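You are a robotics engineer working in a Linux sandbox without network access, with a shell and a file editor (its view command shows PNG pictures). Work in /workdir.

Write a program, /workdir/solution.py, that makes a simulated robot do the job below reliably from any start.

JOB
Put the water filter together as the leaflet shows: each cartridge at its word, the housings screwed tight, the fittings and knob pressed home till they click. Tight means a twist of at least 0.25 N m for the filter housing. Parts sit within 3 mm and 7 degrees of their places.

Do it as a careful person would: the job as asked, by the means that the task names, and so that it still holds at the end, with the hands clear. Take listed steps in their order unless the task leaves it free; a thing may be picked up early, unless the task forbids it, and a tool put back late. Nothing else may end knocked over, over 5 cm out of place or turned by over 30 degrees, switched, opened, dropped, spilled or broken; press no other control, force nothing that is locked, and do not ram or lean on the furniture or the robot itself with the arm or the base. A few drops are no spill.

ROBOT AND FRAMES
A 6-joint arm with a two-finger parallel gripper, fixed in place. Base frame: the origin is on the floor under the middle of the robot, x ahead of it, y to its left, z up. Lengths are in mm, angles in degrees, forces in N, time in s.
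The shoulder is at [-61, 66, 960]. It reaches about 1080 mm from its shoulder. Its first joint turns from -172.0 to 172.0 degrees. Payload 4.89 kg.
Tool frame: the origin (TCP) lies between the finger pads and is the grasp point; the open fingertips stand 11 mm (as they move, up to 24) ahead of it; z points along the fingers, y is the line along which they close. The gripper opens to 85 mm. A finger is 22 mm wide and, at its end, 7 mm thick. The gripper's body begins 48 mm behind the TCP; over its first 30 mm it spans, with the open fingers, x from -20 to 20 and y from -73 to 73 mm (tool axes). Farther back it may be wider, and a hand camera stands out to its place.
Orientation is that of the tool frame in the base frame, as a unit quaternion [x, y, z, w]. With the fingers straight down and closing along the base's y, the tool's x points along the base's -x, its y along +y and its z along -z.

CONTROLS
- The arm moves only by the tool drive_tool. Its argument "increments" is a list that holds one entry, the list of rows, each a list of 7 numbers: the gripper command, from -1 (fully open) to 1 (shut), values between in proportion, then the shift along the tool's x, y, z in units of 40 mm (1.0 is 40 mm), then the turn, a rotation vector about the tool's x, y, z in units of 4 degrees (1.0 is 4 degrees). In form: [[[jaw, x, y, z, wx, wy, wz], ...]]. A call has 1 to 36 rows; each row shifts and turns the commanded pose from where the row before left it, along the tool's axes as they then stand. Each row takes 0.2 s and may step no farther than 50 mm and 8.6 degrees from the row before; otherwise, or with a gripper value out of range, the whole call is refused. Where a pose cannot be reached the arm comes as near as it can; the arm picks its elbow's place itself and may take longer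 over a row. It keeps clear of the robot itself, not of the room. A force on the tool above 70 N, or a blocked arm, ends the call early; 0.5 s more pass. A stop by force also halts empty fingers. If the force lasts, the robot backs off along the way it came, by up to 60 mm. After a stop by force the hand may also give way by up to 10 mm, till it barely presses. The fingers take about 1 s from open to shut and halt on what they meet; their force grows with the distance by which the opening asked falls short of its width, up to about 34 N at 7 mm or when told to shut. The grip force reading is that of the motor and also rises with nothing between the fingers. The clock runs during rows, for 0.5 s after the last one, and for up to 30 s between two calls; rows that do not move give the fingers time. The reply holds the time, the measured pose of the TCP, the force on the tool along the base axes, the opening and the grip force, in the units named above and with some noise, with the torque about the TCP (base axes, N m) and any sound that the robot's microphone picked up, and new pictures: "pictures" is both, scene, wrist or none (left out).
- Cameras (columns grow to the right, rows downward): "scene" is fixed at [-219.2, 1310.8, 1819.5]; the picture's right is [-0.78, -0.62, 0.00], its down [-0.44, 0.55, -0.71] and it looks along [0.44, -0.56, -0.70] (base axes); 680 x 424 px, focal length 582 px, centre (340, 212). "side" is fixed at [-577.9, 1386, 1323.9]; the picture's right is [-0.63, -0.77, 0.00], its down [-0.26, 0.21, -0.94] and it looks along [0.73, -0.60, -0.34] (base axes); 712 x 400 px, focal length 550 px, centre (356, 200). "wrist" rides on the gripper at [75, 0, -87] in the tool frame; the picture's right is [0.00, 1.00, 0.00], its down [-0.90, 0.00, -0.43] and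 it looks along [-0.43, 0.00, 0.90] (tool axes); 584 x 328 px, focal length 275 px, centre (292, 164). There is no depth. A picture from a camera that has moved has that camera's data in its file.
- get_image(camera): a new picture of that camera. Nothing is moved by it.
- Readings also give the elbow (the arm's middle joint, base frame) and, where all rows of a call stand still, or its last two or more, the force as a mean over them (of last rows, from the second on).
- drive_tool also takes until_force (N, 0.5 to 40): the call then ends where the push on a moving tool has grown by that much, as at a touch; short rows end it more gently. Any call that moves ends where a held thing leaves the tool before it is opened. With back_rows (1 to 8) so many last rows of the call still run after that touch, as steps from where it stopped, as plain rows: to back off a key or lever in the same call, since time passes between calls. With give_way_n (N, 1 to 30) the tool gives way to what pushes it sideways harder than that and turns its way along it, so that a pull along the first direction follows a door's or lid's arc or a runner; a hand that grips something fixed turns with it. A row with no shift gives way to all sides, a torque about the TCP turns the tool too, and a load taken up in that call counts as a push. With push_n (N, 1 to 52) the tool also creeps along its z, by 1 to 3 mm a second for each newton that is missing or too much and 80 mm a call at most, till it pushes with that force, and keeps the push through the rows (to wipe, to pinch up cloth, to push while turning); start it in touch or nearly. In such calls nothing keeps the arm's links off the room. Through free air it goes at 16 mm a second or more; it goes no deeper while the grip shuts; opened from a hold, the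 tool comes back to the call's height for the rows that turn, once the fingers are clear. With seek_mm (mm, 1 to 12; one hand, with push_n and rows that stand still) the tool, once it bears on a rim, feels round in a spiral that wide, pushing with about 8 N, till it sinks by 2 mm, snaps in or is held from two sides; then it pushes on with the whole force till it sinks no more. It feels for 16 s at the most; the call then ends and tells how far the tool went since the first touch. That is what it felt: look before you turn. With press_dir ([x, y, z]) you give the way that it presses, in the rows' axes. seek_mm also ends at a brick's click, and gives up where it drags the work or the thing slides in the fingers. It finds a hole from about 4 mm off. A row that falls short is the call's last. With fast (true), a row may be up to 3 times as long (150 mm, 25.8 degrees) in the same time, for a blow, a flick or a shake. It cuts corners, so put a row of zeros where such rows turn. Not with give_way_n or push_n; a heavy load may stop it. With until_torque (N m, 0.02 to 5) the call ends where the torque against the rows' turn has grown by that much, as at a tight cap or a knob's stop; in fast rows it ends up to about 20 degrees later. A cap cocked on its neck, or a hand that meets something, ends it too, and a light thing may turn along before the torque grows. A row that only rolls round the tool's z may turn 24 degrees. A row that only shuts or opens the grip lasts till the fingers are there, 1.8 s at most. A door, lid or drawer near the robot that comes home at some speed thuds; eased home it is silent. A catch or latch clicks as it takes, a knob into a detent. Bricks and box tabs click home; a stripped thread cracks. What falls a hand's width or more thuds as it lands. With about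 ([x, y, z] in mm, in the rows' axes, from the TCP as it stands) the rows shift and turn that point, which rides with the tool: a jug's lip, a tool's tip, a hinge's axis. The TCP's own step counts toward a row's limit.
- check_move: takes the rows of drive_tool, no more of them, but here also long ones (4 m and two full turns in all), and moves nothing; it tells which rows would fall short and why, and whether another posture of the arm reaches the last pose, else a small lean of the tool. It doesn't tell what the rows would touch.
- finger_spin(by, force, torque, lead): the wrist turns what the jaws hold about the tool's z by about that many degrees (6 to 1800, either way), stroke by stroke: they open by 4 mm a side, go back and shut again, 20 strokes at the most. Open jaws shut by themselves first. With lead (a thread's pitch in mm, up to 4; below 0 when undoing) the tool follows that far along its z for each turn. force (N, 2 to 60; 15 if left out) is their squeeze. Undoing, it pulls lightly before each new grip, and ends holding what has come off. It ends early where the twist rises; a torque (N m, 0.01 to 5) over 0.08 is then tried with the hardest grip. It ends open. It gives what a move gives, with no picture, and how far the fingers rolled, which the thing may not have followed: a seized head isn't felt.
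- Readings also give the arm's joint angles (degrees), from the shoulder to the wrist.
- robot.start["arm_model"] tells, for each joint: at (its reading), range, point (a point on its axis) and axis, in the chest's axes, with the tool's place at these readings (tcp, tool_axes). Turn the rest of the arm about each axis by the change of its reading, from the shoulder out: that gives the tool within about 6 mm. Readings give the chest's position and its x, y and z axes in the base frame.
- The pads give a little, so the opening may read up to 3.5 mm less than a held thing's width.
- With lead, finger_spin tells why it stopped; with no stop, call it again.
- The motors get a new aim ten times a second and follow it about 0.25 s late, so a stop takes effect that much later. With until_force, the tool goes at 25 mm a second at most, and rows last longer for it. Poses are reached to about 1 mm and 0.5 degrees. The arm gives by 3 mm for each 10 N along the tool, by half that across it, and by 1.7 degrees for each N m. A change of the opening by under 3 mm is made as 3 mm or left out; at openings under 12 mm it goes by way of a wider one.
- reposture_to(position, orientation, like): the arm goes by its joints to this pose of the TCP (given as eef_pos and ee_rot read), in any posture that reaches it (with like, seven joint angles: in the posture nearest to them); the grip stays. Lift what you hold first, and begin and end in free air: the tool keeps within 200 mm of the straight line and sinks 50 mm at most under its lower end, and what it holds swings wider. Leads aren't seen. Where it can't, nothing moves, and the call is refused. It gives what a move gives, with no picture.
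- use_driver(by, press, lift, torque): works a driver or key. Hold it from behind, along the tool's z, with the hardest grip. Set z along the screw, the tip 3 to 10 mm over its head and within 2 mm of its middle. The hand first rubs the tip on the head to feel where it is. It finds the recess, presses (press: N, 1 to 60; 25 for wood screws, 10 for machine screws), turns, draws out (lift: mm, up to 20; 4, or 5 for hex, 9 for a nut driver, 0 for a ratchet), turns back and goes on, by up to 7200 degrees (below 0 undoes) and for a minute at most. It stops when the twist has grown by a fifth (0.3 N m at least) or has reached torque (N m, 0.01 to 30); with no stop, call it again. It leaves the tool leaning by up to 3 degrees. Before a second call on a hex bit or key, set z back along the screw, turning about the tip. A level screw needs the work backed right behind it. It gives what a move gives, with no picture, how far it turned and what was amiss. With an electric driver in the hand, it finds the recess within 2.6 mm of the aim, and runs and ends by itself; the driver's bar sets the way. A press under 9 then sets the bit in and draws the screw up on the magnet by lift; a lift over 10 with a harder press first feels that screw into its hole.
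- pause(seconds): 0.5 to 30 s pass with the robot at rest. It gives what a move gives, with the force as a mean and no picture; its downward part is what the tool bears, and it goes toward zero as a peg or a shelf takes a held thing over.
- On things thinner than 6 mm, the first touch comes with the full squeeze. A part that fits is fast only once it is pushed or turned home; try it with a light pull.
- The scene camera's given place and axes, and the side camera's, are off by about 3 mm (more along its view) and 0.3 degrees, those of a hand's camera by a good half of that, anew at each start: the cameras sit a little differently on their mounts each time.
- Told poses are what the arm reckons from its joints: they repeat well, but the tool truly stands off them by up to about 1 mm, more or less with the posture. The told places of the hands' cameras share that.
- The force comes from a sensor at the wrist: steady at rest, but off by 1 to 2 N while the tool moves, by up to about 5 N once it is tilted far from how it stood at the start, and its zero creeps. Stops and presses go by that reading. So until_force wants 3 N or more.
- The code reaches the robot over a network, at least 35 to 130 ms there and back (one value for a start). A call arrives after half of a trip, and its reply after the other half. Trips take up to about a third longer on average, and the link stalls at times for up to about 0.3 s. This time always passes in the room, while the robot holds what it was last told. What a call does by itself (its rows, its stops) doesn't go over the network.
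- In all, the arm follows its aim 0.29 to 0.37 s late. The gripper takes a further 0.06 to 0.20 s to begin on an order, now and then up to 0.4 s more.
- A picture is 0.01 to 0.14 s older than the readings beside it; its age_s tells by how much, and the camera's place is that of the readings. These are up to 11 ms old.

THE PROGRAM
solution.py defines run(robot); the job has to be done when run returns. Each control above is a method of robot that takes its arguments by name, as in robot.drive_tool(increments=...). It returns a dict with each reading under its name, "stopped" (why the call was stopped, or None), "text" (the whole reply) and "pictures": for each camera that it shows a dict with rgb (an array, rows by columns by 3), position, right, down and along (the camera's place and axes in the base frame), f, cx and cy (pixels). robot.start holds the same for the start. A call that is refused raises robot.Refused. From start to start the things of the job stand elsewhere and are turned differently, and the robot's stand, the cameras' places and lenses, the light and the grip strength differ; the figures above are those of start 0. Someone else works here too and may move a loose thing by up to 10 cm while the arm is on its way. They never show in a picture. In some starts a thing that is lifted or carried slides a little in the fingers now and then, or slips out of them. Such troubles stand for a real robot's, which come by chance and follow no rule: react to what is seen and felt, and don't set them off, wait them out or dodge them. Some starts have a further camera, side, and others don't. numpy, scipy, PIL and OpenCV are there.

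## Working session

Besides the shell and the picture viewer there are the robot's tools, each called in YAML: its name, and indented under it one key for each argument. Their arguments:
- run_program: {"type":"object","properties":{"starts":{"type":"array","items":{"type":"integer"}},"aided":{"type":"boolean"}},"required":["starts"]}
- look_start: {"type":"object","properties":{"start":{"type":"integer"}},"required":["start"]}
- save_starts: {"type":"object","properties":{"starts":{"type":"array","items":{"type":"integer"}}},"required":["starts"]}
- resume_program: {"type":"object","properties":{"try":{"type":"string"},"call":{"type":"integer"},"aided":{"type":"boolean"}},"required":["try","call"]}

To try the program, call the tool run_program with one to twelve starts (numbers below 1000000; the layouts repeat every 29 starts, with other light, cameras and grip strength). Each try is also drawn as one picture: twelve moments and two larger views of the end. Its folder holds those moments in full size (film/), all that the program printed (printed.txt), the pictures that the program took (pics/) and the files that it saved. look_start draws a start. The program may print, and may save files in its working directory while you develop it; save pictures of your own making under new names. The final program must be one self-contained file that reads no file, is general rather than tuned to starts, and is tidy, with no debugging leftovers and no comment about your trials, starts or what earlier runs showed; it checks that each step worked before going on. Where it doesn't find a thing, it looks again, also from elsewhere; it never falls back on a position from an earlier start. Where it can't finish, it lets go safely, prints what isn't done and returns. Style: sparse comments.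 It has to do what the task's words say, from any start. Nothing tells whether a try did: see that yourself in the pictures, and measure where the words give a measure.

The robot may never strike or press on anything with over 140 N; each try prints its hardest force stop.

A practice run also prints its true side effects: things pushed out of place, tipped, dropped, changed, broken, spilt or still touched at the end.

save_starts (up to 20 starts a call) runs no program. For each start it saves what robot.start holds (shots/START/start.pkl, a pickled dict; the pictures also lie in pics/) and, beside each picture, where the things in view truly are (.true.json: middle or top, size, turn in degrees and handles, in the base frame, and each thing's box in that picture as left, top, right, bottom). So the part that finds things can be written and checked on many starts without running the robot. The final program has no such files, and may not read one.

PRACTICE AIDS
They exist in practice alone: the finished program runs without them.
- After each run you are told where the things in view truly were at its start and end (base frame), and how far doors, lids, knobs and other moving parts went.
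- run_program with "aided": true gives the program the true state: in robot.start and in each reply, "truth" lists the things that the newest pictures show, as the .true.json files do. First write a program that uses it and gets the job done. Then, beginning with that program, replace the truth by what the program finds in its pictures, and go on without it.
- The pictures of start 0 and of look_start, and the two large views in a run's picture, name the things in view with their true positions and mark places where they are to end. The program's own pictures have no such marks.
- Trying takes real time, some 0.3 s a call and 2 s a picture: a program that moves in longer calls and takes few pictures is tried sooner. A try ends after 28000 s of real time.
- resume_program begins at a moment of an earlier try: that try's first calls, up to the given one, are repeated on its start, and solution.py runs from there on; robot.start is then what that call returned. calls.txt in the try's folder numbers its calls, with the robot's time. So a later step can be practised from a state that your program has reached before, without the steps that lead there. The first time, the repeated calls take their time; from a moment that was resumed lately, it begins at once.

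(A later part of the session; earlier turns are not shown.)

```bash
cd /workdir; cat src/f_find.py src/g_space.py
```

```text
def fit(solid, T, views, spans, others=(), prior=None, camera=False):
    """Draw the outline onto the pictures' edges. spans: how far to search (px) in each round.

    prior: a pose, a pivot and a 6 x 6 weight that hold the fit to it. With camera, the hand
    camera's mounting error is fitted too and the views are corrected for it.
    """
    for span in spans:
        pivot = T[:3, 3] if prior is None else apply(T @ inv(prior[0]), prior[1])
        A, b = np.diag([1e-2] * 3 + [3.] * 3 + [.05] * 3 + [1e4] * 3), np.zeros(12)
        A[3:6, 3:6] += 1e7 * solid.round * np.outer(T[:3, 2], T[:3, 2])
        for view in views:
            edges = Outline(view, solid, T, others)
            if len(edges) < 3:
                continue
            miss, weight = edges.search(span)
            rate = edges.rates()
            J = np.hstack([rate, np.cross(edges.points - pivot, rate),
                           -rate @ view.R, -np.cross(edges.points - view.eye, rate) @ view.R])
            weight = weight / (1 + (3 * miss / span / edges.zoom) ** 2)
            A += J.T @ (J * weight[:, None])
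            b += J.T @ (weight * miss)
        if prior is not None:
            A[:6, :6] += prior[2]
            b[:6] += prior[2] @ np.r_[prior[1] - pivot, Rotation.from_matrix(prior[0][:3, :3] @ T[:3, :3].T).as_rotvec()]
        n = 12 if camera else 6
        step = np.linalg.solve(A[:n, :n], b[:n])
        T = nudge(T, step[:6], pivot)
        for view in views if camera else ():
            view.correct(view.error @ nudge(np.eye(4), step[6:], np.zeros(3)))
    return T


def scan(solid, T, views, moves, others=()):
    """The pose, of T after each of some small moves, whose outline the views show best."""
    score = np.zeros(len(moves))
    for view in views:
        edges = Outline(view, solid, T, others)
        if len(edges):
            score += edges.evidence(view.project(apply(moves, edges.points)).swapaxes(0, 1))[0].sum(0)
    return moves[score.argmax()] @ T


def slides(T, xs, ys=(0,), turns=(0,)):
    """Moves along the x and y axes of T, with turns about its z axis."""
    x, y, degrees = (a.ravel() for a in np.meshgrid(xs, ys, turns))
    return T @ frame(turn(Z, degrees), np.column_stack([x, y, 0 * x])) @ inv(T)


def level(T, pivot=None, slack=0.01):
    """A prior that lets a pose slide and turn on its support, and leave it by about slack (mm)."""
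    firm = 1 / slack ** 2
    return T, T[:3, 3] if pivot is None else pivot, np.diag([0, 0, firm, 400 * firm, 400 * firm, 0])


def match(solid, T, view, others=(), span=1.2):
    """The share of the expected outline that the view shows, and how long that outline is."""
    edges = Outline(view, solid, T, others)
    if len(edges) < 3:
        return 0, 0
    miss, weight = edges.search(span)
    return float(np.mean(weight * (np.abs(miss) < span * edges.zoom))), len(edges)


def base_guesses(view):
    """Poses of the base at which the row of coloured ports fits a view, the best first."""
    count, _, stats, middles = cv2.connectedComponentsWithStats((view.tones['green'] > 100).astype(np.uint8))
    spots = view.ground(middles[1:][stats[1:, cv2.CC_STAT_AREA] < 900], TABLE + 35)
    spots = spots[np.linalg.norm(spots - HUB, axis=1) < 1100]
    if not len(spots):
        return []
    R = turn(Z, np.arange(0, 360, 1.5))
    T = np.concatenate([frame(R, spots[:, None] - R @ (x, PORT_Y, 35)).reshape(-1, 4, 4) for x in (-40, 40)])
    score = 0
    for x, tone in PORTS.items():
        if tone != 'metal':
            blurred = cv2.dilate(view.tones[tone], np.ones((3, 3)))
            score = score + sample(blurred, view.project(apply(T, (x, PORT_Y, 35)))) / 7
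    slab = [(x, y, DECK) for x in (-135, -43, 43, 135) for y in (-15, 20, 55)]
    score = score * sample(view.tones['white'], view.project(apply(T, slab))).mean(1)
    return [T[i] for i in np.argsort(-score)[:2] if score[i] > .35]


def find_base(views):
    best, found = .6, None
    for view in views:
        for T in base_guesses(view):
            T = fit(BASE.solid, T, [view], (5, 4, 3, 2), prior=level(T))
            share, length = match(BASE.solid, T, view, span=2)
            if share > best and length > 150:
                best, found = share, T
    return found


# ---------------------------------------------------------------- finding things

class Thing:
    """slack: how far (mm) its height may be off; small where it rests on a known level."""

    def __init__(self, kind, T, slack=.01):
        self.kind, self.T, self.slack = kind, T, slack
        self.share, self.doubts, self.site, self.laid = 1, 0, None, False

    @property
    def place(self):
        return apply(self.T, self.kind.middle)

    def meets(self, other, depth=3):
        if np.linalg.norm(self.place - other.place) > self.kind.radius + other.kind.radius:
            return False
        small, large = sorted((self, other), key=lambda thing: thing.kind.radius)
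        if large.kind is LEAFLET:
            x, y, _ = apply(inv(large.T) @ small.T, small.kind.points).T
            return np.mean((np.abs(x) < 215) & (y > -3) & (y < 170)) > .3
        points = small.kind.points
        if small.T[2, 2] > .9:
            points = points[points[:, 2] > min(13, points[:, 2].max() - 1)]
        inside = large.kind.solid.distance(apply(inv(large.T) @ small.T, points))
        return np.mean(inside < -depth) > .04 or small.kind is large.kind and np.mean(inside < 1) > .4


def screens(things, near, reach=70):
    """Those of the things that may hide a part of near."""
    def close(thing):
        gap = thing.place - near.place
        return thing is not near and np.linalg.norm(gap[:2]) < thing.kind.radius + near.kind.radius + reach
    return [(thing.kind.solid, thing.T) for thing in things if close(thing)]


def support(thing, views, others=(), span=1.3):
    """The share of a thing's outline that the views show."""
    share, length = np.array([match(thing.kind.solid, thing.T, view, others, span) for view in views]).reshape(-1, 2).T
    return share @ length / (length.sum() + 8)


def best_views(views, thing, count):
    seen = [view for view in views if view.shows(thing.place, margin=12)[0]]
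    return sorted(seen, key=lambda view: np.linalg.norm((view.eye - thing.place) * [1.3, 1.3, 1]))[:count]


def settle(thing, views, others=(), reach=4):
    """The thing with its pose fitted to views in which it may be off by about reach (mm)."""
    solid = thing.kind.solid
    zoom = max(view.zoom(np.linalg.norm(view.eye - thing.place)) for view in views)
    steps = np.linspace(-reach, reach, 2 * int(reach * zoom / 1.3) + 1)
    T = scan(solid, thing.T, views, slides(np.eye(4), steps, steps), others)
    T = fit(solid, T, views, (3.5, 3, 2.5, 2, 1.5, 1.5), others, level(T, apply(T, thing.kind.middle), thing.slack))
    return Thing(thing.kind, T, thing.slack)


def read_dial(T, view):
    """The gauge's pose T, turned so that the needle points as in the view."""
    degrees = np.arange(0, 360, 1.5)
    points = apply(T @ spin(degrees), [(r, 0, 34.6) for r in np.arange(3, 9.6, .5)])
    if T[2, 2] < .9 or not view.shows(points[::10]).all():
        return None
    return T @ spin(degrees[sample(view.colour, view.project(points))[..., 1:].sum((1, 2)).argmin()] - NEEDLE)


def find_leaflet(views, bench):
    T = bench @ shift(0, 220, 0)
    for moves in ((0,), np.arange(-75, 110, 1.5), np.arange(-7, 7, .5)), (np.arange(-150, 150, 1.5),):
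        T = scan(LEAFLET.solid, T, views, slides(T, *moves))
    leaflet = settle(Thing(LEAFLET, T), views)
    return [leaflet] if support(leaflet, views) > .15 else []


def at_rest(thing, bench):
    """The thing put exactly into the one of its rests that it is near, or None."""
    T = inv(bench) @ thing.T
    for rest in thing.kind.rests:
        if thing.kind.repeat == 0 and abs(rest[2, 2]) < .9:
            rest = rest @ spin(heading(rest[2, :3]) - heading(T[2, :3]))
        R = T[:3, :3] @ rest[:3, :3].T
        S = spin(np.degrees(np.arctan2(R[1, 0] - R[0, 1], R[0, 0] + R[1, 1]))) @ rest
        gap = apply(T, thing.kind.middle) - apply(S, thing.kind.middle)
        if abs(gap[2]) < 3.5 and apart(S, T) < np.clip(300 / thing.kind.radius, 5, 14):
            return Thing(thing.kind, bench @ moved(S, gap * [1, 1, 0]))
    return None


def tipped(thing):
    """The thing tipped to each side in turn, with its lowest point as high as it was."""
    low = apply(thing.T, thing.kind.points)[:, 2].min()
    for way, degrees in itertools.product(range(0, 360, 60), (10, 20)):
        T = nudge(thing.T, np.r_[0, 0, 0, np.radians(degrees) * turn(Z, way) @ X], thing.place)
        yield Thing(thing.kind, moved(T, (low - apply(T, thing.kind.points)[:, 2].min()) * Z), thing.slack)


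def odd_rests(kind):
    """Poses in which a thing may lie on or lean against others."""
    rests = [shift(0, 0, DECK + 1)]
    for rest, (pitch, height) in itertools.product(kind.rests, ((-22, 0), (22, 0), (0, BLOCK_TOP + 4), (0, 42))):
        T = frame(turn(Y, pitch)) @ rest
        if rest[2, 2] < .9 or not pitch or kind is SEAL:
            rests.append(moved(T, (height - apply(T, kind.points)[:, 2].min()) * Z))
    return rests


def pattern(kind, rest):
    """How a thing at rest looks from above: points, their tones, and weights for and against."""
    points = apply(rest, kind.points)
    cell = np.clip(kind.radius / 30, 1.2, 4)
    low, high = points.min(0) - 12, points.max(0) + 12
    x, y = np.meshgrid(np.arange(low[0], high[0], cell), np.arange(low[1], high[1], cell))
    eye = 1e5 * Z
    rays = unit(np.column_stack([x.ravel(), y.ravel(), 0 * x.ravel()]) - eye)
    depth, piece = (a.reshape(x.shape) for a in kind.solid.cast(apply(inv(rest), eye), rays @ rest[:3, :3]))
    tone, z = kind.solid.tone[piece], eye[2] + depth * rays[:, 2].reshape(x.shape)
    telling = (piece >= 0) & (tone != TONE['grey'])
    nearest = tuple(ndimage.distance_transform_edt(~telling, return_distances=False, return_indices=True))
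    tone = np.where(telling, tone, np.bincount(tone[telling]).argmax())
    z, gap = z[nearest], cell * ndimage.distance_transform_edt(piece < 0)
    picks = [np.flatnonzero(mask) for mask in (telling, (gap > 3.5) & (gap < 8.5) | (piece >= 0) & ~telling)]
    picks = [np.random.default_rng(0).permutation(pick)[:int(40 + kind.radius * 1.2)] for pick in picks]
    weight = np.r_[np.full(len(picks[0]), 1 / len(picks[0])), np.full(len(picks[1]), -.8 / len(picks[1]))]
    pick = np.concatenate(picks)
    return np.column_stack([x.flat[pick], y.flat[pick], z.flat[pick]]), tone.flat[pick], weight


class Chart:
    """Views laid over one another on level planes above a part of the bench."""

    def __init__(self, views, bench, low, high, cell=2.5):
        self.views, self.bench, self.low, self.cell = views, bench, np.array(low, float), cell
        self.size = tuple(((np.array(high) - self.low) / cell).astype(int))
        self.layers, self.weights = {}, {}

    def warp(self, view, image, z):
        origin = apply(self.bench, (*self.low, z)) - view.eye
        lens = np.array([[view.f, 0, view.middle[0]], [0, view.f, view.middle[1]], [0, 0, 1]])
        H = lens @ view.R.T @ np.column_stack([self.bench[:3, :2] * self.cell, origin])
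        return shares(cv2.warpPerspective(image, H, self.size, flags=cv2.INTER_LINEAR | cv2.WARP_INVERSE_MAP))

    def layer(self, tone, z):
        if z not in self.weights:
            x, y = np.meshgrid(*(self.low[i] + self.cell * np.arange(self.size[i], dtype=np.float32) for i in (0, 1)))
            eyes = [apply(inv(self.bench), view.eye).tolist() for view in self.views]
            weights = [self.warp(view, view.clear, z) / (1 + ((x - e[0]) ** 2 + (y - e[1]) ** 2) / (e[2] - z) ** 2) ** 3
                       * (e[2] > z + 40) for view, e in zip(self.views, eyes)]
            self.weights[z] = levels(np.array(weights) / (sum(weights) + .01))
        if (tone, z) not in self.layers:
            self.layers[tone, z] = sum(shares(weight) * self.warp(view, view.cues[TONES[tone]], z)
                                       for view, weight in zip(self.views, self.weights[z]))
        return self.layers[tone, z]

    def guesses(self, kind, rest, count):
        """The poses, all turns of rest, at which the chart looks most like the kind."""
        points, tones, weights = pattern(kind, rest)
        centre = apply(rest, kind.middle) * [1, 1, 0]
        repeat = kind.repeat if rest[2, 2] > .99 else 360
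        turns = np.arange(0, repeat or 1, np.clip(330 / kind.radius, 3, 15))
        pad = int(np.linalg.norm((points - centre)[:, :2], axis=1).max() / self.cell) + 2
        keys = [(tone, 4 * round(z / 4)) for tone, z in zip(tones, points[:, 2])]
        padded = {key: np.pad(self.layer(*key), pad, 'edge') for key in set(keys)}
        w, h = self.size
        best, best_turn = np.full((h, w), -1, np.float32), np.zeros((h, w))
        for degrees in turns:
            score = np.zeros((h, w), np.float32)
            cells = np.rint(apply(spin(degrees), points - centre)[:, :2] / self.cell).astype(int) + pad
            for key, (i, j), weight in zip(keys, cells, weights):
                score = cv2.scaleAdd(padded[key][j:j + h, i:i + w], weight, score)
            best_turn[score > best] = degrees
            best = np.maximum(best, score)
        peaks = np.argwhere((best == cv2.dilate(best, disc(7 / self.cell))) & (best > .08))
        peaks = peaks[np.argsort(-best[tuple(peaks.T)])[:count]]
        return [(best[j, i], self.bench @ shift(*(self.low + self.cell * np.array([i, j])), 0)
                 @ spin(best_turn[j, i]) @ shift(-centre) @ rest) for j, i in peaks]

    def find(self, kind, rests, known, count=1, tries=6, enough=.3, slack=.01):
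        """Up to count things of a kind that lie clear of the known ones, the surest first."""
        guesses = sorted((guess for rest in rests for guess in self.guesses(kind, rest, 40)), key=lambda guess: -guess[0])
        tried = []
        for score, T in guesses:
            sure = [guessed for share, guessed, _ in tried if share > .55]
            if len(sure) >= count and (score < .8 * min(sure) or len(tried) >= tries + 2 * count - 2):
                break
            thing = Thing(kind, T)
            views = best_views(self.views, thing, 4)
            if len(tried) >= tries + 2 * count + (12 if kind.radius < 35 else -2) or not views:
                continue
            if any(thing.meets(other, 6) for other in known):
                continue
            others = screens(known, thing)
            starts = [T]
            if T[2, 2] < .5 and kind.repeat == 0:
                starts.append(nudge(T, np.r_[0, 0, 0, np.pi * Z], thing.place))
            fits = [settle(Thing(kind, S, slack), views, others, max(4, kind.radius / 12)) for S in starts]
            tried.append(max(((support(thing, views, others), score, thing) for thing in fits), key=lambda t: t[0]))
        found = []
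        Chart.log = [(round(a, 2), round(float(b), 2), apply(inv(self.bench), c.place).round()) for a, b, c in tried]  #dbg
        for share, score, thing in sorted(tried, key=lambda t: -t[0] - .5 * t[1]):
            if share > enough and len(found) < count and not any(thing.meets(other) for other in known + found):
                found.append(thing)
                thing.share = share
        return found

    def filled(self, z):
        """Where no view looks through the level z onto the bare bench."""
        return np.max([self.warp(view, view.bare, z) for view in self.views], 0) < .7


# ---------------------------------------------------------------- free space

CELL, CORNER, CELLS = 1.25, np.array([-660., -460]), (880, 1280)


def cell_places(coarse=1):
    rows, columns = np.mgrid[:CELLS[0]:coarse, :CELLS[1]:coarse] + (coarse - 1) / 2
    return CORNER[0] + CELL * columns, CORNER[1] + CELL * rows


@functools.lru_cache(100)
def relief(solid, pose):
    T = np.reshape(pose, (4, 4))
    corners = (apply(T, solid.skin(40))[:, :2] - CORNER) / CELL
    (x0, y0), (x1, y1) = np.clip([corners.min(0) - 8, corners.max(0) + 9], 0, CELLS[::-1]).astype(int)
    rows, columns = np.mgrid[y0:y1, x0:x1].reshape(2, -1)
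    eye = T[:3, 3] + 1e5 * Z
    rays = unit(np.column_stack([CORNER[0] + CELL * columns, CORNER[1] + CELL * rows, 0 * rows]) - eye)
    return rows, columns, eye[2] + solid.cast(apply(inv(T), eye), rays @ T[:3, :3])[0] * rays[:, 2]


def stamped(heights, bench, things):
    """A map of heights over the bench, raised by some things."""
    heights = heights.copy()
    for thing in things:
        rows, columns, tops = relief(thing.kind.solid, tuple((inv(bench) @ thing.T).flat))
        heights[rows, columns] = np.maximum(heights[rows, columns], tops)
    return heights


class Space:
    """What stands on the bench, as a map of heights, and which poses and paths keep clear of it."""

    def __init__(self, bench, heights, failures=()):
        self.bench, self.to_bench, self.heights, self.failures = bench, inv(bench), heights, failures
        self.grown = {}
        coarse = cv2.dilate(heights, np.ones((9, 9), np.uint8))[4::8, 4::8]
        reach = np.hypot(*np.mgrid[-8:9, -8:9]) * 8 * CELL
        self.for_links = ndimage.grey_dilation(coarse, footprint=reach < LINK_GIRTH,
                                               structure=np.sqrt(np.maximum(LINK_GIRTH ** 2 - reach ** 2, 0)))

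    def headroom(self, T, points, margin):
        """How high the lowest of the points, carried to poses T, is over what lies within margin of it."""
        if margin not in self.grown:
            self.grown[margin] = cv2.dilate(self.heights, disc(margin / CELL))
        return self.over(self.grown[margin], CELL, apply(self.to_bench @ T, points))

    @staticmethod
    def over(heights, cell, points):
        column = np.clip((points[..., 0] - CORNER[0]) / cell + .5, 0, heights.shape[1] - 1).astype(int)
        row = np.clip((points[..., 1] - CORNER[1]) / cell + .5, 0, heights.shape[0] - 1).astype(int)
        return (points[..., 2] - heights[row, column]).min(-1)

    def reaches(self, T):
        """Which tool poses the arm can take with its links clear of everything."""
        posture = Posture(T.reshape(-1, 4, 4))
        return posture.possible() & (self.over(self.for_links, 8 * CELL, apply(self.to_bench, posture.links)) > 0)

    def fits(self, T, ok, width, margins, floor=None, load=None):
        """Which of the tool poses marked ok keep pads, knuckles and body that far from everything.

        floor: how near the pads may come to what is under them. load: points of a held thing.
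        """
        tests = list(zip(hand_points(round(width)), margins, (margins[0] if floor is None else floor, *margins[1:])))
        if load is not None:
            tests.append((load, margins[0], margins[0]))
        ok = ok.copy()
        for points, margin, height in tests:
            if ok.any():
                ok[ok] = self.headroom(T[ok], points, margin) > height
        return ok

    def free(self, T, width, margins, floor=None, load=None):
        return self.fits(T.reshape(-1, 4, 4), self.reaches(T), width, margins, floor, load)

    def disfavour(self, poses):
        """A cost for tool poses like those that have not worked before."""
        return sum(8 * (np.linalg.norm(poses[:, :3, 3] - T[:3, 3], axis=1) < 25) * (apart(poses, T) < 20)
                   for T in self.failures)

    def raised(self, T, width, load=None):
        """The pose T, lifted till hand and load are clear."""
        poses = moved(T, np.outer(np.arange(0, 260, 5), Z))
        return poses[self.free(poses, width, SNUG, load=load).argmax()]

    def route(self, start, end, width, load=None):
        """Poses that lead from start to end, or None."""
        A, B = self.raised(start, width, load), self.raised(end, width, load)

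        def passable(P, Q, back=0):
            poses = between(P, Q, 14, 4, back)
            far = np.minimum(*(np.linalg.norm(poses[:, :3, 3] - E[:3, 3], axis=1) + 3 * apart(poses, E)
                               for E in (A, B))) > 50
            return (self.free(poses[far], width, WIDE, load=load).all()
                    and self.free(poses[~far], width, TIGHT, load=load).all())

        def inward(T):
            return unit(unit((HUB - T[:3, 3]) * [1, 1, 0]) - self.bench[:3, 1])

        def leg(P, Q, step):
            return [] if np.allclose(P, Q) else [*between(P, Q, step)]

        low = min(A[2, 3], B[2, 3])
        for height, pull in sorted(itertools.product((0, 20, 45, 75, 110, 150, 200, 260), (0, 50, 130)),
                                   key=lambda option: option[0] + 1.5 * option[1]):
            P, Q = (moved(T, max(0, low + height - T[2, 3]) * Z + pull * inward(T)) for T in (A, B))
            if not self.free(np.array([P, Q]), width, TIGHT, load=load).all():
                continue
            for back in (0, HAND) if angle(A[:3, 2], B[:3, 2]) > 20 else (0,):
                if passable(P, Q, back) and (not pull or passable(A, P) and passable(Q, B)):
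                    rise, sink = leg(start, A, 12) + leg(A, P, 35), leg(Q, B, 35) + leg(B, end, 12)
                    return rise + rise[-1:] + [*between(P, Q, back=back)] + [Q][:len(sink)] + sink
        return None

    def way(self, start, end, width, load=None):
        """A route, if need be by a place high over the bench where the hand hangs straight and rolls round."""
        if (path := self.route(start, end, width, load)) is not None:
            return path
        for place in apply(self.bench, [(0, -60, 300), (200, 0, 300), (-150, -60, 300)]):
            slew = Posture(frame(DOWN, place)).angles[0]
            stages = [start, *(frame(orientation(np.array([slew, 0, 0, Posture(T).angles[3]])), place) for T in (start, end)), end]
            path = []
            for A, B in zip(stages, stages[1:]):
                if (leg := self.route(A, B, width, load)) is None:
                    break
                path += leg
            else:
                return path
        return None


TIGHT, SNUG, ROOMY, WIDE = (1, 2.5, 5), (2.5, 5, 10), (5, 9, 15), (15, 15, 15)


def first_heights(bench):
    """What is taken to be in the way before the bench has been seen: the robot's stand alone."""
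    x, y = cell_places()
    hub = apply(inv(bench), HUB)
    return np.where(np.hypot(x - hub[0], y - hub[1]) < 110, 330, 0).astype(np.float32)


def first_cover(bench, tool):
    """Heights that cover the unseen bench: higher towards the leaflet, but not where the hand already is."""
    x, y = cell_places()
    here = apply(inv(bench), tool[:3, 3])
    return np.minimum(np.clip((y - 110) * 2.5, 175, 420),
                      here[2] - 35 + 2 * np.maximum(np.hypot(x - here[0], y - here[1]) - 110, 0)).astype(np.float32)


def lookouts(mount, target, distance, tilts=(0, 15, 30, 45)):
    """Tool poses from which the hand camera has target in the clear part of its picture."""
    ways = np.array([turn(Z, a) @ turn(Y, t) @ -Z for t in tilts for a in range(0, 360, 30 if t else 360)])
    level_ways = turn(Z, np.arange(0, 360, 15)) @ X
    along, right = (x.reshape(-1, 3) for x in np.broadcast_arrays(ways[:, None], level_ways))
    down = unit(np.cross(along, right))
    R = np.stack([np.cross(down, along), down, along], -1) @ turn(X, -7)
    return frame(R, target - distance * along) @ inv(mount), angle(along, -Z)


def effort(A, B):
    """About how many rows it takes from pose A to poses B."""
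    turned = np.linalg.norm((Posture(B).angles - Posture(A).angles) @ [[1, 0, 0], [0, 1, 0], [0, 0, 1], [1, 0, 0]], axis=-1)
    return np.maximum(np.linalg.norm(B[..., :3, 3] - A[..., :3, 3], axis=-1) / ROW_SHIFT, turned / ROW_TURN)


def within(things, bench, x, y):
    """How far places on the bench lie inside the smallest convex patch that holds the things."""
    points = np.vstack([apply(inv(bench) @ thing.T, thing.kind.points) for thing in things])
    sides = ConvexHull(points[(points[:, 2] < 60) & (points[:, 2] > -2), :2]).equations
    return -(np.multiply.outer(x, sides[:, 0]) + np.multiply.outer(y, sides[:, 1]) + sides[:, 2]).max(-1)


def strange_heights(views, bench, known, complete):
    """Heights that cover whatever stands about besides the known things.

    complete: the whole kit is known, so that nothing else lies among its parts.
    """
    coarse = 4
    x, y = cell_places(coarse)
    chart = Chart(views, bench, (x[0, 0], y[0, 0]), (x[0, -1] + 1.5 * coarse * CELL, y[-1, 0] + 1.5 * coarse * CELL),
                  coarse * CELL)
    taken = cv2.dilate(stamped(np.zeros(CELLS, np.float32), bench, known), disc(22 / CELL))[2::coarse, 2::coarse] > 0
    if complete:
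        taken |= within(known, bench, x, y) > -10
    filled = chart.filled(0)
    front = np.median(np.where(filled, 0, y).min(0)[np.abs(x[0]) < 350])
    strange = cv2.morphologyEx((filled & ~taken & (y > front + 20)).astype(np.uint8), cv2.MORPH_OPEN, disc(2)) > 0
    strange = filled & (cv2.dilate(strange.astype(np.uint8), disc(1)) > 0)
    heights = np.zeros(x.shape, np.float32)
    for z in range(10, 180, 10):
        heights[strange] = z
        strange &= chart.filled(z)
    heights[strange] = np.maximum(175, 2 * (y[strange] - 160))
    heights = np.maximum(heights, 2 * (y - 380))
    return np.maximum(first_heights(bench), np.kron(heights, np.ones((coarse, coarse)))).astype(np.float32)
```

```bash
cd /workdir; cat src/h_plan.py src/i_bench.py
```

```text
# ---------------------------------------------------------------- planning grips

PICK = ((TIGHT, 7, 9), (SNUG, 12, 3), (ROOMY, 18, 0))
PLACE = ((TIGHT, 6, 6), (SNUG, 6, 2), (ROOMY, 6, 0))
FLOOR, STOPOVER = 1.2, 4


def strain(poses):
    """A cost for tool poses that are tilted or near the end of the arm's range."""
    posture = Posture(poses)
    _, _, yaw, roll = np.abs(posture.angles.T)
    return ((angle(poses[:, :3, 2], -Z) / 45) ** 2 + (roll / 150) ** 4 + (yaw / 55) ** 4
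            + np.maximum(posture.span - 765, 0) / 10)


class Holds:
    """For each grip on a thing at pose T: the best tool pose, how far the jaws open there, and the cost.

    tiers: margins, spare opening and the cost of having no more room than that, the tightest first.
    """

    def __init__(self, space, kind, T, tiers, grips=None):
        grips = grips or kind.grips
        poses = T @ kind.turns[:, None] @ grips.poses
        tilt, slope = angle(poses[..., :3, 2], -Z), np.abs(90 - angle(poses[..., :3, 1], Z))
        live = (tilt < 78) & (slope < 39)
        live[live] = space.headroom(poses[live], BODY.skin(60), 0) > 5
        for back in (0, 66):
            live[live] = space.reaches(backed(poses[live], back))
        retreats = [backed(poses, back) for back in (0, 18, 40)]
        cost, gape = np.full(live.shape, np.inf), np.zeros(live.shape)
        for width in np.unique(grips.widths):
            ok = live & (grips.widths == width)
            for margins, spare, dislike in tiers:
                ok = space.fits(poses, ok, width, margins, FLOOR)
                for retreat in retreats:
                    ok = space.fits(retreat, ok, width + spare, margins, FLOOR)
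                cost[ok], gape[ok] = dislike, width + spare
        ok = np.isfinite(cost)
        cost[ok] += strain(poses[ok]) + slope[ok] / 6 + space.disfavour(poses[ok])
        best = cost.argmin(0), np.arange(cost.shape[1])
        self.poses, self.gapes, self.costs = poses[best], gape[best], cost[best]


class Stop:
    """A pose at which a part can be put down or taken up; with a site, in that site."""

    def __init__(self, space, kind, T, site=None):
        self.space, self.kind, self.T, self.seated = space, kind, T, site is not None
        self.drop, self.hover = (site.drop, site.mouth + 14) if site else (0, 15)

    def picks(self):
        return Holds(self.space, self.kind, self.T, PICK)

    def places(self):
        return Holds(self.space, self.kind, moved(self.T, self.drop * Z), PLACE)


class Move:
    """Taking a part at one stop, with the tool at hold in the part's frame, and bringing it to target."""

    def __init__(self, start, end, index):
        pick, place = start.picks.poses[index], moved(end.places.poses[index], -end.drop * Z)
        self.hold, self.gape, self.width = inv(start.T) @ pick, start.picks.gapes[index], start.kind.grips.widths[index]
        self.target, self.seated = place @ inv(self.hold), end.seated
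        load = apply(inv(self.hold), start.kind.solid.skin(7))
        self.passable = start.space.way(pick, moved(place, end.hover * Z), self.width, load) is not None


def standoff(kind, hold, width):
    """How far back from a grip the fingertips are clear of the thing."""
    return np.clip(tip_reach(width) - apply(inv(hold), kind.points)[:, 2].min() + 12, 30, 65)


class Planner:
    """Finds moves for a part in a space that doesn't hold that part. kit: the things that mark out the bench."""

    def __init__(self, space, part, kit):
        self.space, self.part, self.kit, self.kind = space, part, kit, part.kind
        self.start = Stop(space, self.kind, part.T)

    def grippable(self):
        return np.isfinite(self.start.picks.costs).any()

    def cheapest(self, goal, stops=()):
        """The cost and the first move of the cheapest chain of moves to the goal, by way of any of the stops."""
        starts, ends = [self.start, *stops], [goal, *stops]
        for _ in range(8):
            legs = (np.array([stop.picks.costs for stop in starts])[:, None] + self.kind.grips.costs
                    + np.array([stop.places.costs for stop in ends]))
            costs, onward = legs.min(-1), np.r_[0, np.full(len(stops), np.inf)]
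            for _ in range(2):
                onward[1:] = (costs[1:] + onward).min(1) + STOPOVER
            here, chain = 0, []
            while np.isfinite((costs[0] + onward).min()) and all(move.passable for move in chain):
                there = (costs[here] + onward).argmin()
                index = legs[here, there].argmin()
                chain.append(Move(starts[here], ends[there], index))
                if not chain[-1].passable:
                    ends[there].places.costs[index] = np.inf
                elif there == 0:
                    chain[0].cost, chain[0].legs = (costs[0] + onward).min(), len(chain)  #dbg
                    return (costs[0] + onward).min(), chain[0]
                here = there
            if not chain:
                break
        return np.inf, None

    def bench_stops(self):
        """For one free spot after another, the poses in which the part could be laid down there."""
        rests = [rest for rest in self.kind.rests[:3] if apply(rest, self.kind.points)[:, 2].min() < 2]
        for x, y in free_spots(self.space, self.kind, self.kit):
            poses = [self.space.bench @ shift(x, y, 0) @ spin(degrees) @ shift(-apply(rest, self.kind.middle) * [1, 1, 0]) @ rest
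                     for rest in rests for degrees in range(0, 360 if abs(rest[2, 2]) < .9 or self.kind.repeat else 1, 45)]
            stops = [Stop(self.space, self.kind, T) for T in poses if self.space.headroom(T, self.kind.points, 12) > -2]
            yield [stop for stop in stops if np.isfinite(stop.places.costs).any()]

    def aside(self):
        """A move to free bench."""
        for stops in self.bench_stops() if self.grippable() else ():
            stops.sort(key=lambda stop: (self.start.picks.costs + self.kind.grips.costs + stop.places.costs).min())
            for stop in stops[:2]:
                if move := self.cheapest(stop)[1]:
                    return move
        return None

    def home(self, site, base):
        """The first move on the part's way to a site. A keyed part may stop in the site turned another way."""
        if not self.grippable():
            return None
        goal = Stop(self.space, self.kind, base @ site.home, site)
        head = self.kind.points[self.kind.points[:, 2] > 17]
        turned = [Stop(self.space, self.kind, T, site) for T in goal.T @ spin(np.arange(45, 360, 45))
                  if self.kind.repeat == 360 and self.space.headroom(T, head, 4) > 2]
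        stops, move, enough = [], None, 12 + self.start.picks.costs.min()
        for more in itertools.chain([[], turned], self.bench_stops()):
            stops += more
            cost, move = self.cheapest(goal, stops)
            if cost < enough:
                break
            enough += 4
        return move

    def drag(self):
        """For a part that no grip can take: a pose of the shut fingertips on its top, and the way to slide it."""
        points = apply(self.part.T, self.kind.points)
        tops = points[points[:, 2] > points[:, 2].max() - 1.5]
        tops = tops[np.argsort(np.linalg.norm(tops - self.part.place, axis=1))][::max(1, len(tops) // 6)]
        grips = [G for tilt in (0, 20) for G in spin(np.arange(0, 360, 15)) @ fingertip(tilt)]
        poses = np.array([moved(G, top) for top in tops for G in grips])
        costs = strain(poses) + self.space.disfavour(poses) + np.repeat(np.arange(len(tops)), len(grips)) / 2
        options = []
        for way in 45 * turn(Z, np.arange(0, 360, 20)) @ X:
            steps = np.outer((.15, .3, .5, .75, 1), way)
            if self.space.headroom(moved(self.part.T, steps), self.kind.points, 0).min() < -2:
                continue
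            ok = self.space.free(poses, 0, SNUG, FLOOR)
            for step in steps:
                ok[ok] = self.space.free(moved(poses[ok], step), 0, SNUG, FLOOR)
            picks = Holds(self.space, self.kind, moved(self.part.T, way), PICK).costs + self.kind.grips.costs
            if ok.any():
                best = np.where(ok, costs, np.inf).argmin()
                options.append((costs[best] + min(picks.min(), 40) - np.isfinite(picks).mean() * 20, poses[best], way))
        return min(options, key=lambda option: option[0])[1:] if options else None


def fingertip(tilt):
    """The tool pose that sets the shut fingertips on the origin; tilted, with their lower edge."""
    return frame(turn(Y, tilt) @ DOWN) @ shift(11 * np.sign(tilt), 0, -tip_reach(0))


def free_spots(space, kind, things):
    """Places among the things with room for a kind, those that the arm reaches best first."""
    x, y = cell_places(8)
    room = ndimage.distance_transform_edt(space.heights[4::8, 4::8] < 1) * 8 * CELL
    places = apply(space.bench, np.stack([x, y, 0 * x], -1))
    score = np.minimum(room, kind.radius + 50) - np.abs(np.linalg.norm((places - HUB)[..., :2], axis=-1) - 600) / 8
    score[(within(things, space.bench, x, y) < kind.radius * .6) | (room < kind.radius * .5 + 14)] = -np.inf
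    for _ in range(7):
        best = np.unravel_index(score.argmax(), score.shape)
        if np.isfinite(score[best]):
            yield x[best], y[best]
            score[np.hypot(x - x[best], y - y[best]) < 60] = -np.inf


# ---------------------------------------------------------------- keeping track of the bench

class Changed(Exception):
    """Things are not as they were taken to be, so the step has to be planned anew."""


class Stuck(Exception):
    """The job can't go on."""


KIT = [(HOUSING, 3), *((kind, 1) for kind in CARTRIDGES[::-1]), (SEAL, 3), (LINK, 2), (ELBOW, 1), (STOPPER, 1),
       (GAUGE, 1), (KNOB, 1), (SPOUT, 1)]
TOUR = ((420, 150), (420, -70), (240, -80), (240, 170), (60, 170), (60, -80), (-110, -70), (-110, 150), (-290, 130),
        (-290, -60))
AREA = np.array([(-420, -290), (480, 370)])


def weights(axes, shifts, turns):
    """A fit's 6 x 6 prior weight from weights along and about three axes."""
    return linalg.block_diag(axes @ np.diag(shifts) @ axes.T, axes @ np.diag(turns) @ axes.T)


class Bench:
    """Knows where things are, and moves the hand about to look at them."""

    def __init__(self, robot):
        self.arm, self.error = Arm(robot), np.eye(4)
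        self.base, self.loose, self.fitted, self.failures = None, [], [], []
        self.frame, self.strange, self.cover = None, None, 0

    def things(self, *without):
        fitted = [Thing(site.kind, self.base.T @ site.home) for site in self.fitted]
        return [thing for thing in [self.base, *self.loose, *fitted] if thing not in without]

    def space(self, *without):
        heights = stamped(np.maximum(self.strange, self.cover), self.frame, self.things(*without))
        return Space(self.frame, heights, self.failures)

    def view(self):
        view = self.arm.view()
        view.correct(self.error)
        note('view', len(PICS), np.round(view.tool[:3, 3]), self.arm.reply['t'])  #dbg
        PICS.append(0)  #dbg
        return view

    def path(self, space, T, width, load=None):
        return space.way(self.arm.aim, T, width, load)

    def travel(self, space, T, width):
        """Bring the empty hand to pose T with that opening, and take a view. None if there is no way."""
        arm = self.arm
        path = self.path(space, T, min(width, arm.opening))
        if path is None:
            return None
        jaws = [width] if abs(width - arm.jaws) > 1 else []
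        if not arm.follow(jaws + path if width < arm.opening else path + jaws, look=True):
            note('travel cut', arm.reply['text'], T, arm.pose)  #dbg
            self.failures.append(T)
            arm.line(moved(arm.aim, 30 * Z), 15)
            return None
        return self.view()

    def look_at(self, target, distance, space=None, facing=None, tilt=0):
        """A view of a point, if possible with the camera's side of the hand facing that way."""
        space, width = space or self.space(), max(self.arm.opening, 50)
        for reach in (distance, distance + 50, distance + 120):
            poses, tilts = lookouts(self.arm.mount, target, reach)
            cost = effort(self.arm.aim, poses) + .35 * np.abs(tilts - tilt)
            if facing is not None:
                cost += .15 * angle(poses[:, :3, 0] * [1, 1, 0], facing)
            order = np.argsort(cost)[:300]
            for index in order[space.free(poses[order], width, WIDE)][:3]:
                view = self.travel(space, poses[index], width)
                if view:
                    return view
        return None

    def look_round(self, target, distance):
        """Views of a point from two sides."""
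        space = self.space()
        first = self.look_at(target, distance, space, tilt=15)
        aside = self.arm.aim[:3, 1] * [1, 1, 0] * distance / 3
        second = self.look_at(target + aside, distance, space) or self.look_at(target - aside, distance, space)
        return [view for view in (first, second) if view]

    def tour(self, stops, space):
        views = [self.look_at(apply(self.frame, (x, y, 0)), 370, space, -self.frame[:3, 1]) for x, y in stops]
        return [view for view in views if view]

    def first_sight(self):
        """The base's pose from the first pictures, or from views to either side."""
        arm = self.arm
        pictures = arm.robot.start['pictures']
        T = find_base([self.view()]) if 'wrist' in pictures else None
        if T is None:
            T = find_base([View(picture) for name, picture in pictures.items() if name != 'wrist'])
        slew = Posture(arm.aim).angles[0]
        if slew < -100:
            arm.line(nudge(arm.aim, np.radians([0, 0, 0, 0, 0, -100 - slew]), HUB))
        start = moved(arm.aim, max(TABLE + 350 - arm.aim[2, 3], 0) * Z)
        for degrees in (90, 180, -90, 0):
            if T is None:
                arm.line(start @ spin(degrees), look=True)
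                T = find_base([self.view()])
        if T is None:
            raise Stuck('the filter base was not found')
        return T

    def survey(self):
        """Look over the whole bench, calibrate the hand camera on the base, and find the kit."""
        T = self.frame = self.first_sight()
        self.base, self.strange = Thing(BASE, T), first_heights(T)
        self.cover = first_cover(T, self.arm.aim)
        space = self.space()
        views = self.tour(TOUR, space)
        T = fit(BASE.solid, T, views, (10, 10, 8, 6, 4), prior=level(T))
        close = [self.look_at(apply(T, 30 * Z), 280, space, side * T[:3, 0], 20) for side in (-1, 1)]
        views += [view for view in close if view]
        T = fit(BASE.solid, T, views, (8, 8, 6, 6, 5, 4, 4, 3, 3, 2, 2, 1.5, 1.5), prior=level(T), camera=True)
        self.error, self.frame, self.base = views[0].error, T, Thing(BASE, T)
        self.loose = find_leaflet(views, T)
        chart = Chart(views[:], T, *AREA)
        for kind, count in [(BLOCK, 1), (RACK, 1), *KIT]:
            self.loose += chart.find(kind, kind.rests[:2], self.things(), count)
        note('survey', [(t.kind.name[:4], round(float(t.share), 2)) for t in self.loose])  #dbg
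        views += [View(picture) for name, picture in self.arm.robot.start['pictures'].items() if name == 'scene']
        self.strange, self.cover = strange_heights(views, T, self.things(), False), 60
        for thing in [thing for thing in self.loose if thing.kind.fans and thing.share < .48]:
            self.loose.remove(thing)
            self.admit(thing)
        for kind, count in KIT:
            if self.count(kind) < count:
                self.search(chart, kind, count - self.count(kind))
        self.strange = strange_heights(views, T, self.things(), all(self.count(kind) == count for kind, count in KIT))
        self.cover = 0

    def count(self, kind):
        return sum(thing.kind is kind for thing in self.things())

    def admit(self, thing):
        """Look closely at what may be a thing, and take it up if it is one."""
        self.loose.append(thing)
        views = self.look_round(thing.place, 190 + thing.kind.radius)
        self.loose.remove(thing)
        if not views:
            return None
        others = screens(self.things(), thing)
        thing.slack = 3
        fits = [settle(settle(thing, views, others), views, others, 2)]
        if support(fits[0], views, others) < .55:
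            fits += [settle(settle(start, views, others), views, others, 2) for start in tipped(thing)]
        thing = max(fits, key=lambda fitted: support(fitted, views, others) + .04 * (fitted is fits[0]))
        resting = at_rest(thing, self.frame)
        thing = settle(resting, views, others, 2) if resting else thing
        share = support(thing, views, others)
        note('admit', thing.kind.name, round(share, 2), bool(resting), self.local(thing.T))  #dbg
        if share < (.38 if resting else .43) or any(thing.meets(other) for other in self.things()):
            return None
        self.loose.append(thing)
        return thing

    def search(self, chart, kind, count=1, mirages=()):
        """Find things of a kind in a chart, however they lie, but not where mirages of them are."""
        found, mirages = [], list(mirages)
        for rests, slack in ((kind.rests, .01), (odd_rests(kind), 3)):
            for thing in chart.find(kind, rests, self.things() + mirages, count + 1, enough=.27, slack=slack):
                if len(found) < count:
                    found += filter(None, [self.admit(thing)])
            if len(found) == count:
                break
        return found

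    def seek(self, kind, near=None, mirages=()):
        """Find a thing that has gone astray: near a point, else anywhere on the bench."""
        note('seek', kind.name, near)  #dbg
        self.cover = 100 if kind.radius > 40 else 45
        try:
            found = []
            if near is not None:
                centre = apply(inv(self.frame), near) * [1, 1, 0]
                views = self.look_round(apply(self.frame, centre), 340)
                low, high = np.clip([centre[:2] - 190, centre[:2] + 190], *AREA)
                found = self.search(Chart(views, self.frame, low, high), kind, 1, mirages) if views else []
            for offset in ((0, 0), (-45, 40)):
                if not found:
                    views = self.tour(np.add(TOUR, offset), self.space())
                    found = self.search(Chart(views, self.frame, *AREA), kind, 1, mirages)
            return found[0] if found else None
        finally:
            self.cover = 0

    def lose(self, thing, near):
        self.loose.remove(thing)
        found = self.seek(thing.kind, near, [thing] if thing.doubts > 2 else [])
        if found:
            found.doubts = thing.doubts + (np.linalg.norm(found.place - thing.place) < 6)
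        raise Changed

    def confirm(self, thing, views):
        """Refit a thing to close views of it, and make sure that its neighbours are still in place."""
        others = screens(self.things(thing), thing)
        seen = settle(thing, views, others)
        share = support(seen, views[-1:], others)
        note('confirm', thing.kind.name, round(share, 2), np.round(seen.place - thing.place, 1), round(float(apart(seen.T, thing.T)), 1))  #dbg
        if share < .27 and thing.doubts < 2:
            self.lose(thing, thing.place)
        if share >= .27:
            thing.T = seen.T
        for other in self.loose:
            gap = np.linalg.norm(other.place - thing.place) - other.kind.radius
            if other is not thing and other.kind.fans and not other.doubts and gap < 130:
                share, length = match(other.kind.solid, other.T, views[-1], screens(self.things(), other, 150), 3)
                if length > 45 and share < .13:
                    note('neighbour', other.kind.name, round(share, 2), length)  #dbg
                    self.lose(other, other.place)

    def sight_base(self, view, spot, others=()):
        """The base's pose as this view has it around a spot on it."""
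        T = self.base.T
        others = [*others, *screens(self.things(), self.base, 0)]
        prior = T, apply(T, spot), weights(np.eye(3), (8, 8, 8), (3e6, 3e6, 2e5))
        seen = fit(BASE.solid, T, [view], (3.5, 3, 2.5, 2, 1.5, 1.5), others, prior)
        share, length = match(BASE.solid, seen, view, others, 1.5)
        note('base', round(share, 2), length, np.round(apply(inv(T) @ seen, spot) - spot, 1), round(float(heading((inv(T) @ seen)[:3, 0])), 2))  #dbg
        if length < 60:
            return T
        if share < .3:
            return None
        self.base.T = frame(turn(Z, heading(seen[:3, 0])), (*seen[:2, 3], TABLE))
        return seen

    def refind_base(self, views):
        T = find_base(views)
        T = fit(BASE.solid, self.base.T if T is None else T, views, (10, 8, 6, 4, 3, 2, 1.5), screens(self.things(), self.base, 0),
                level(self.base.T if T is None else T))
        self.base.T = T

    def local(self, T):  #dbg
        T = inv(self.base.T) @ T  #dbg
        return np.round(T[:3, 3], 1), 'tilt', round(float(angle(T[:3, 2], Z)), 1), 'yaw', round(float(heading(T[:3, 0] if abs(T[2, 2]) > .7 else T[:3, 2])), 1)  #dbg
```

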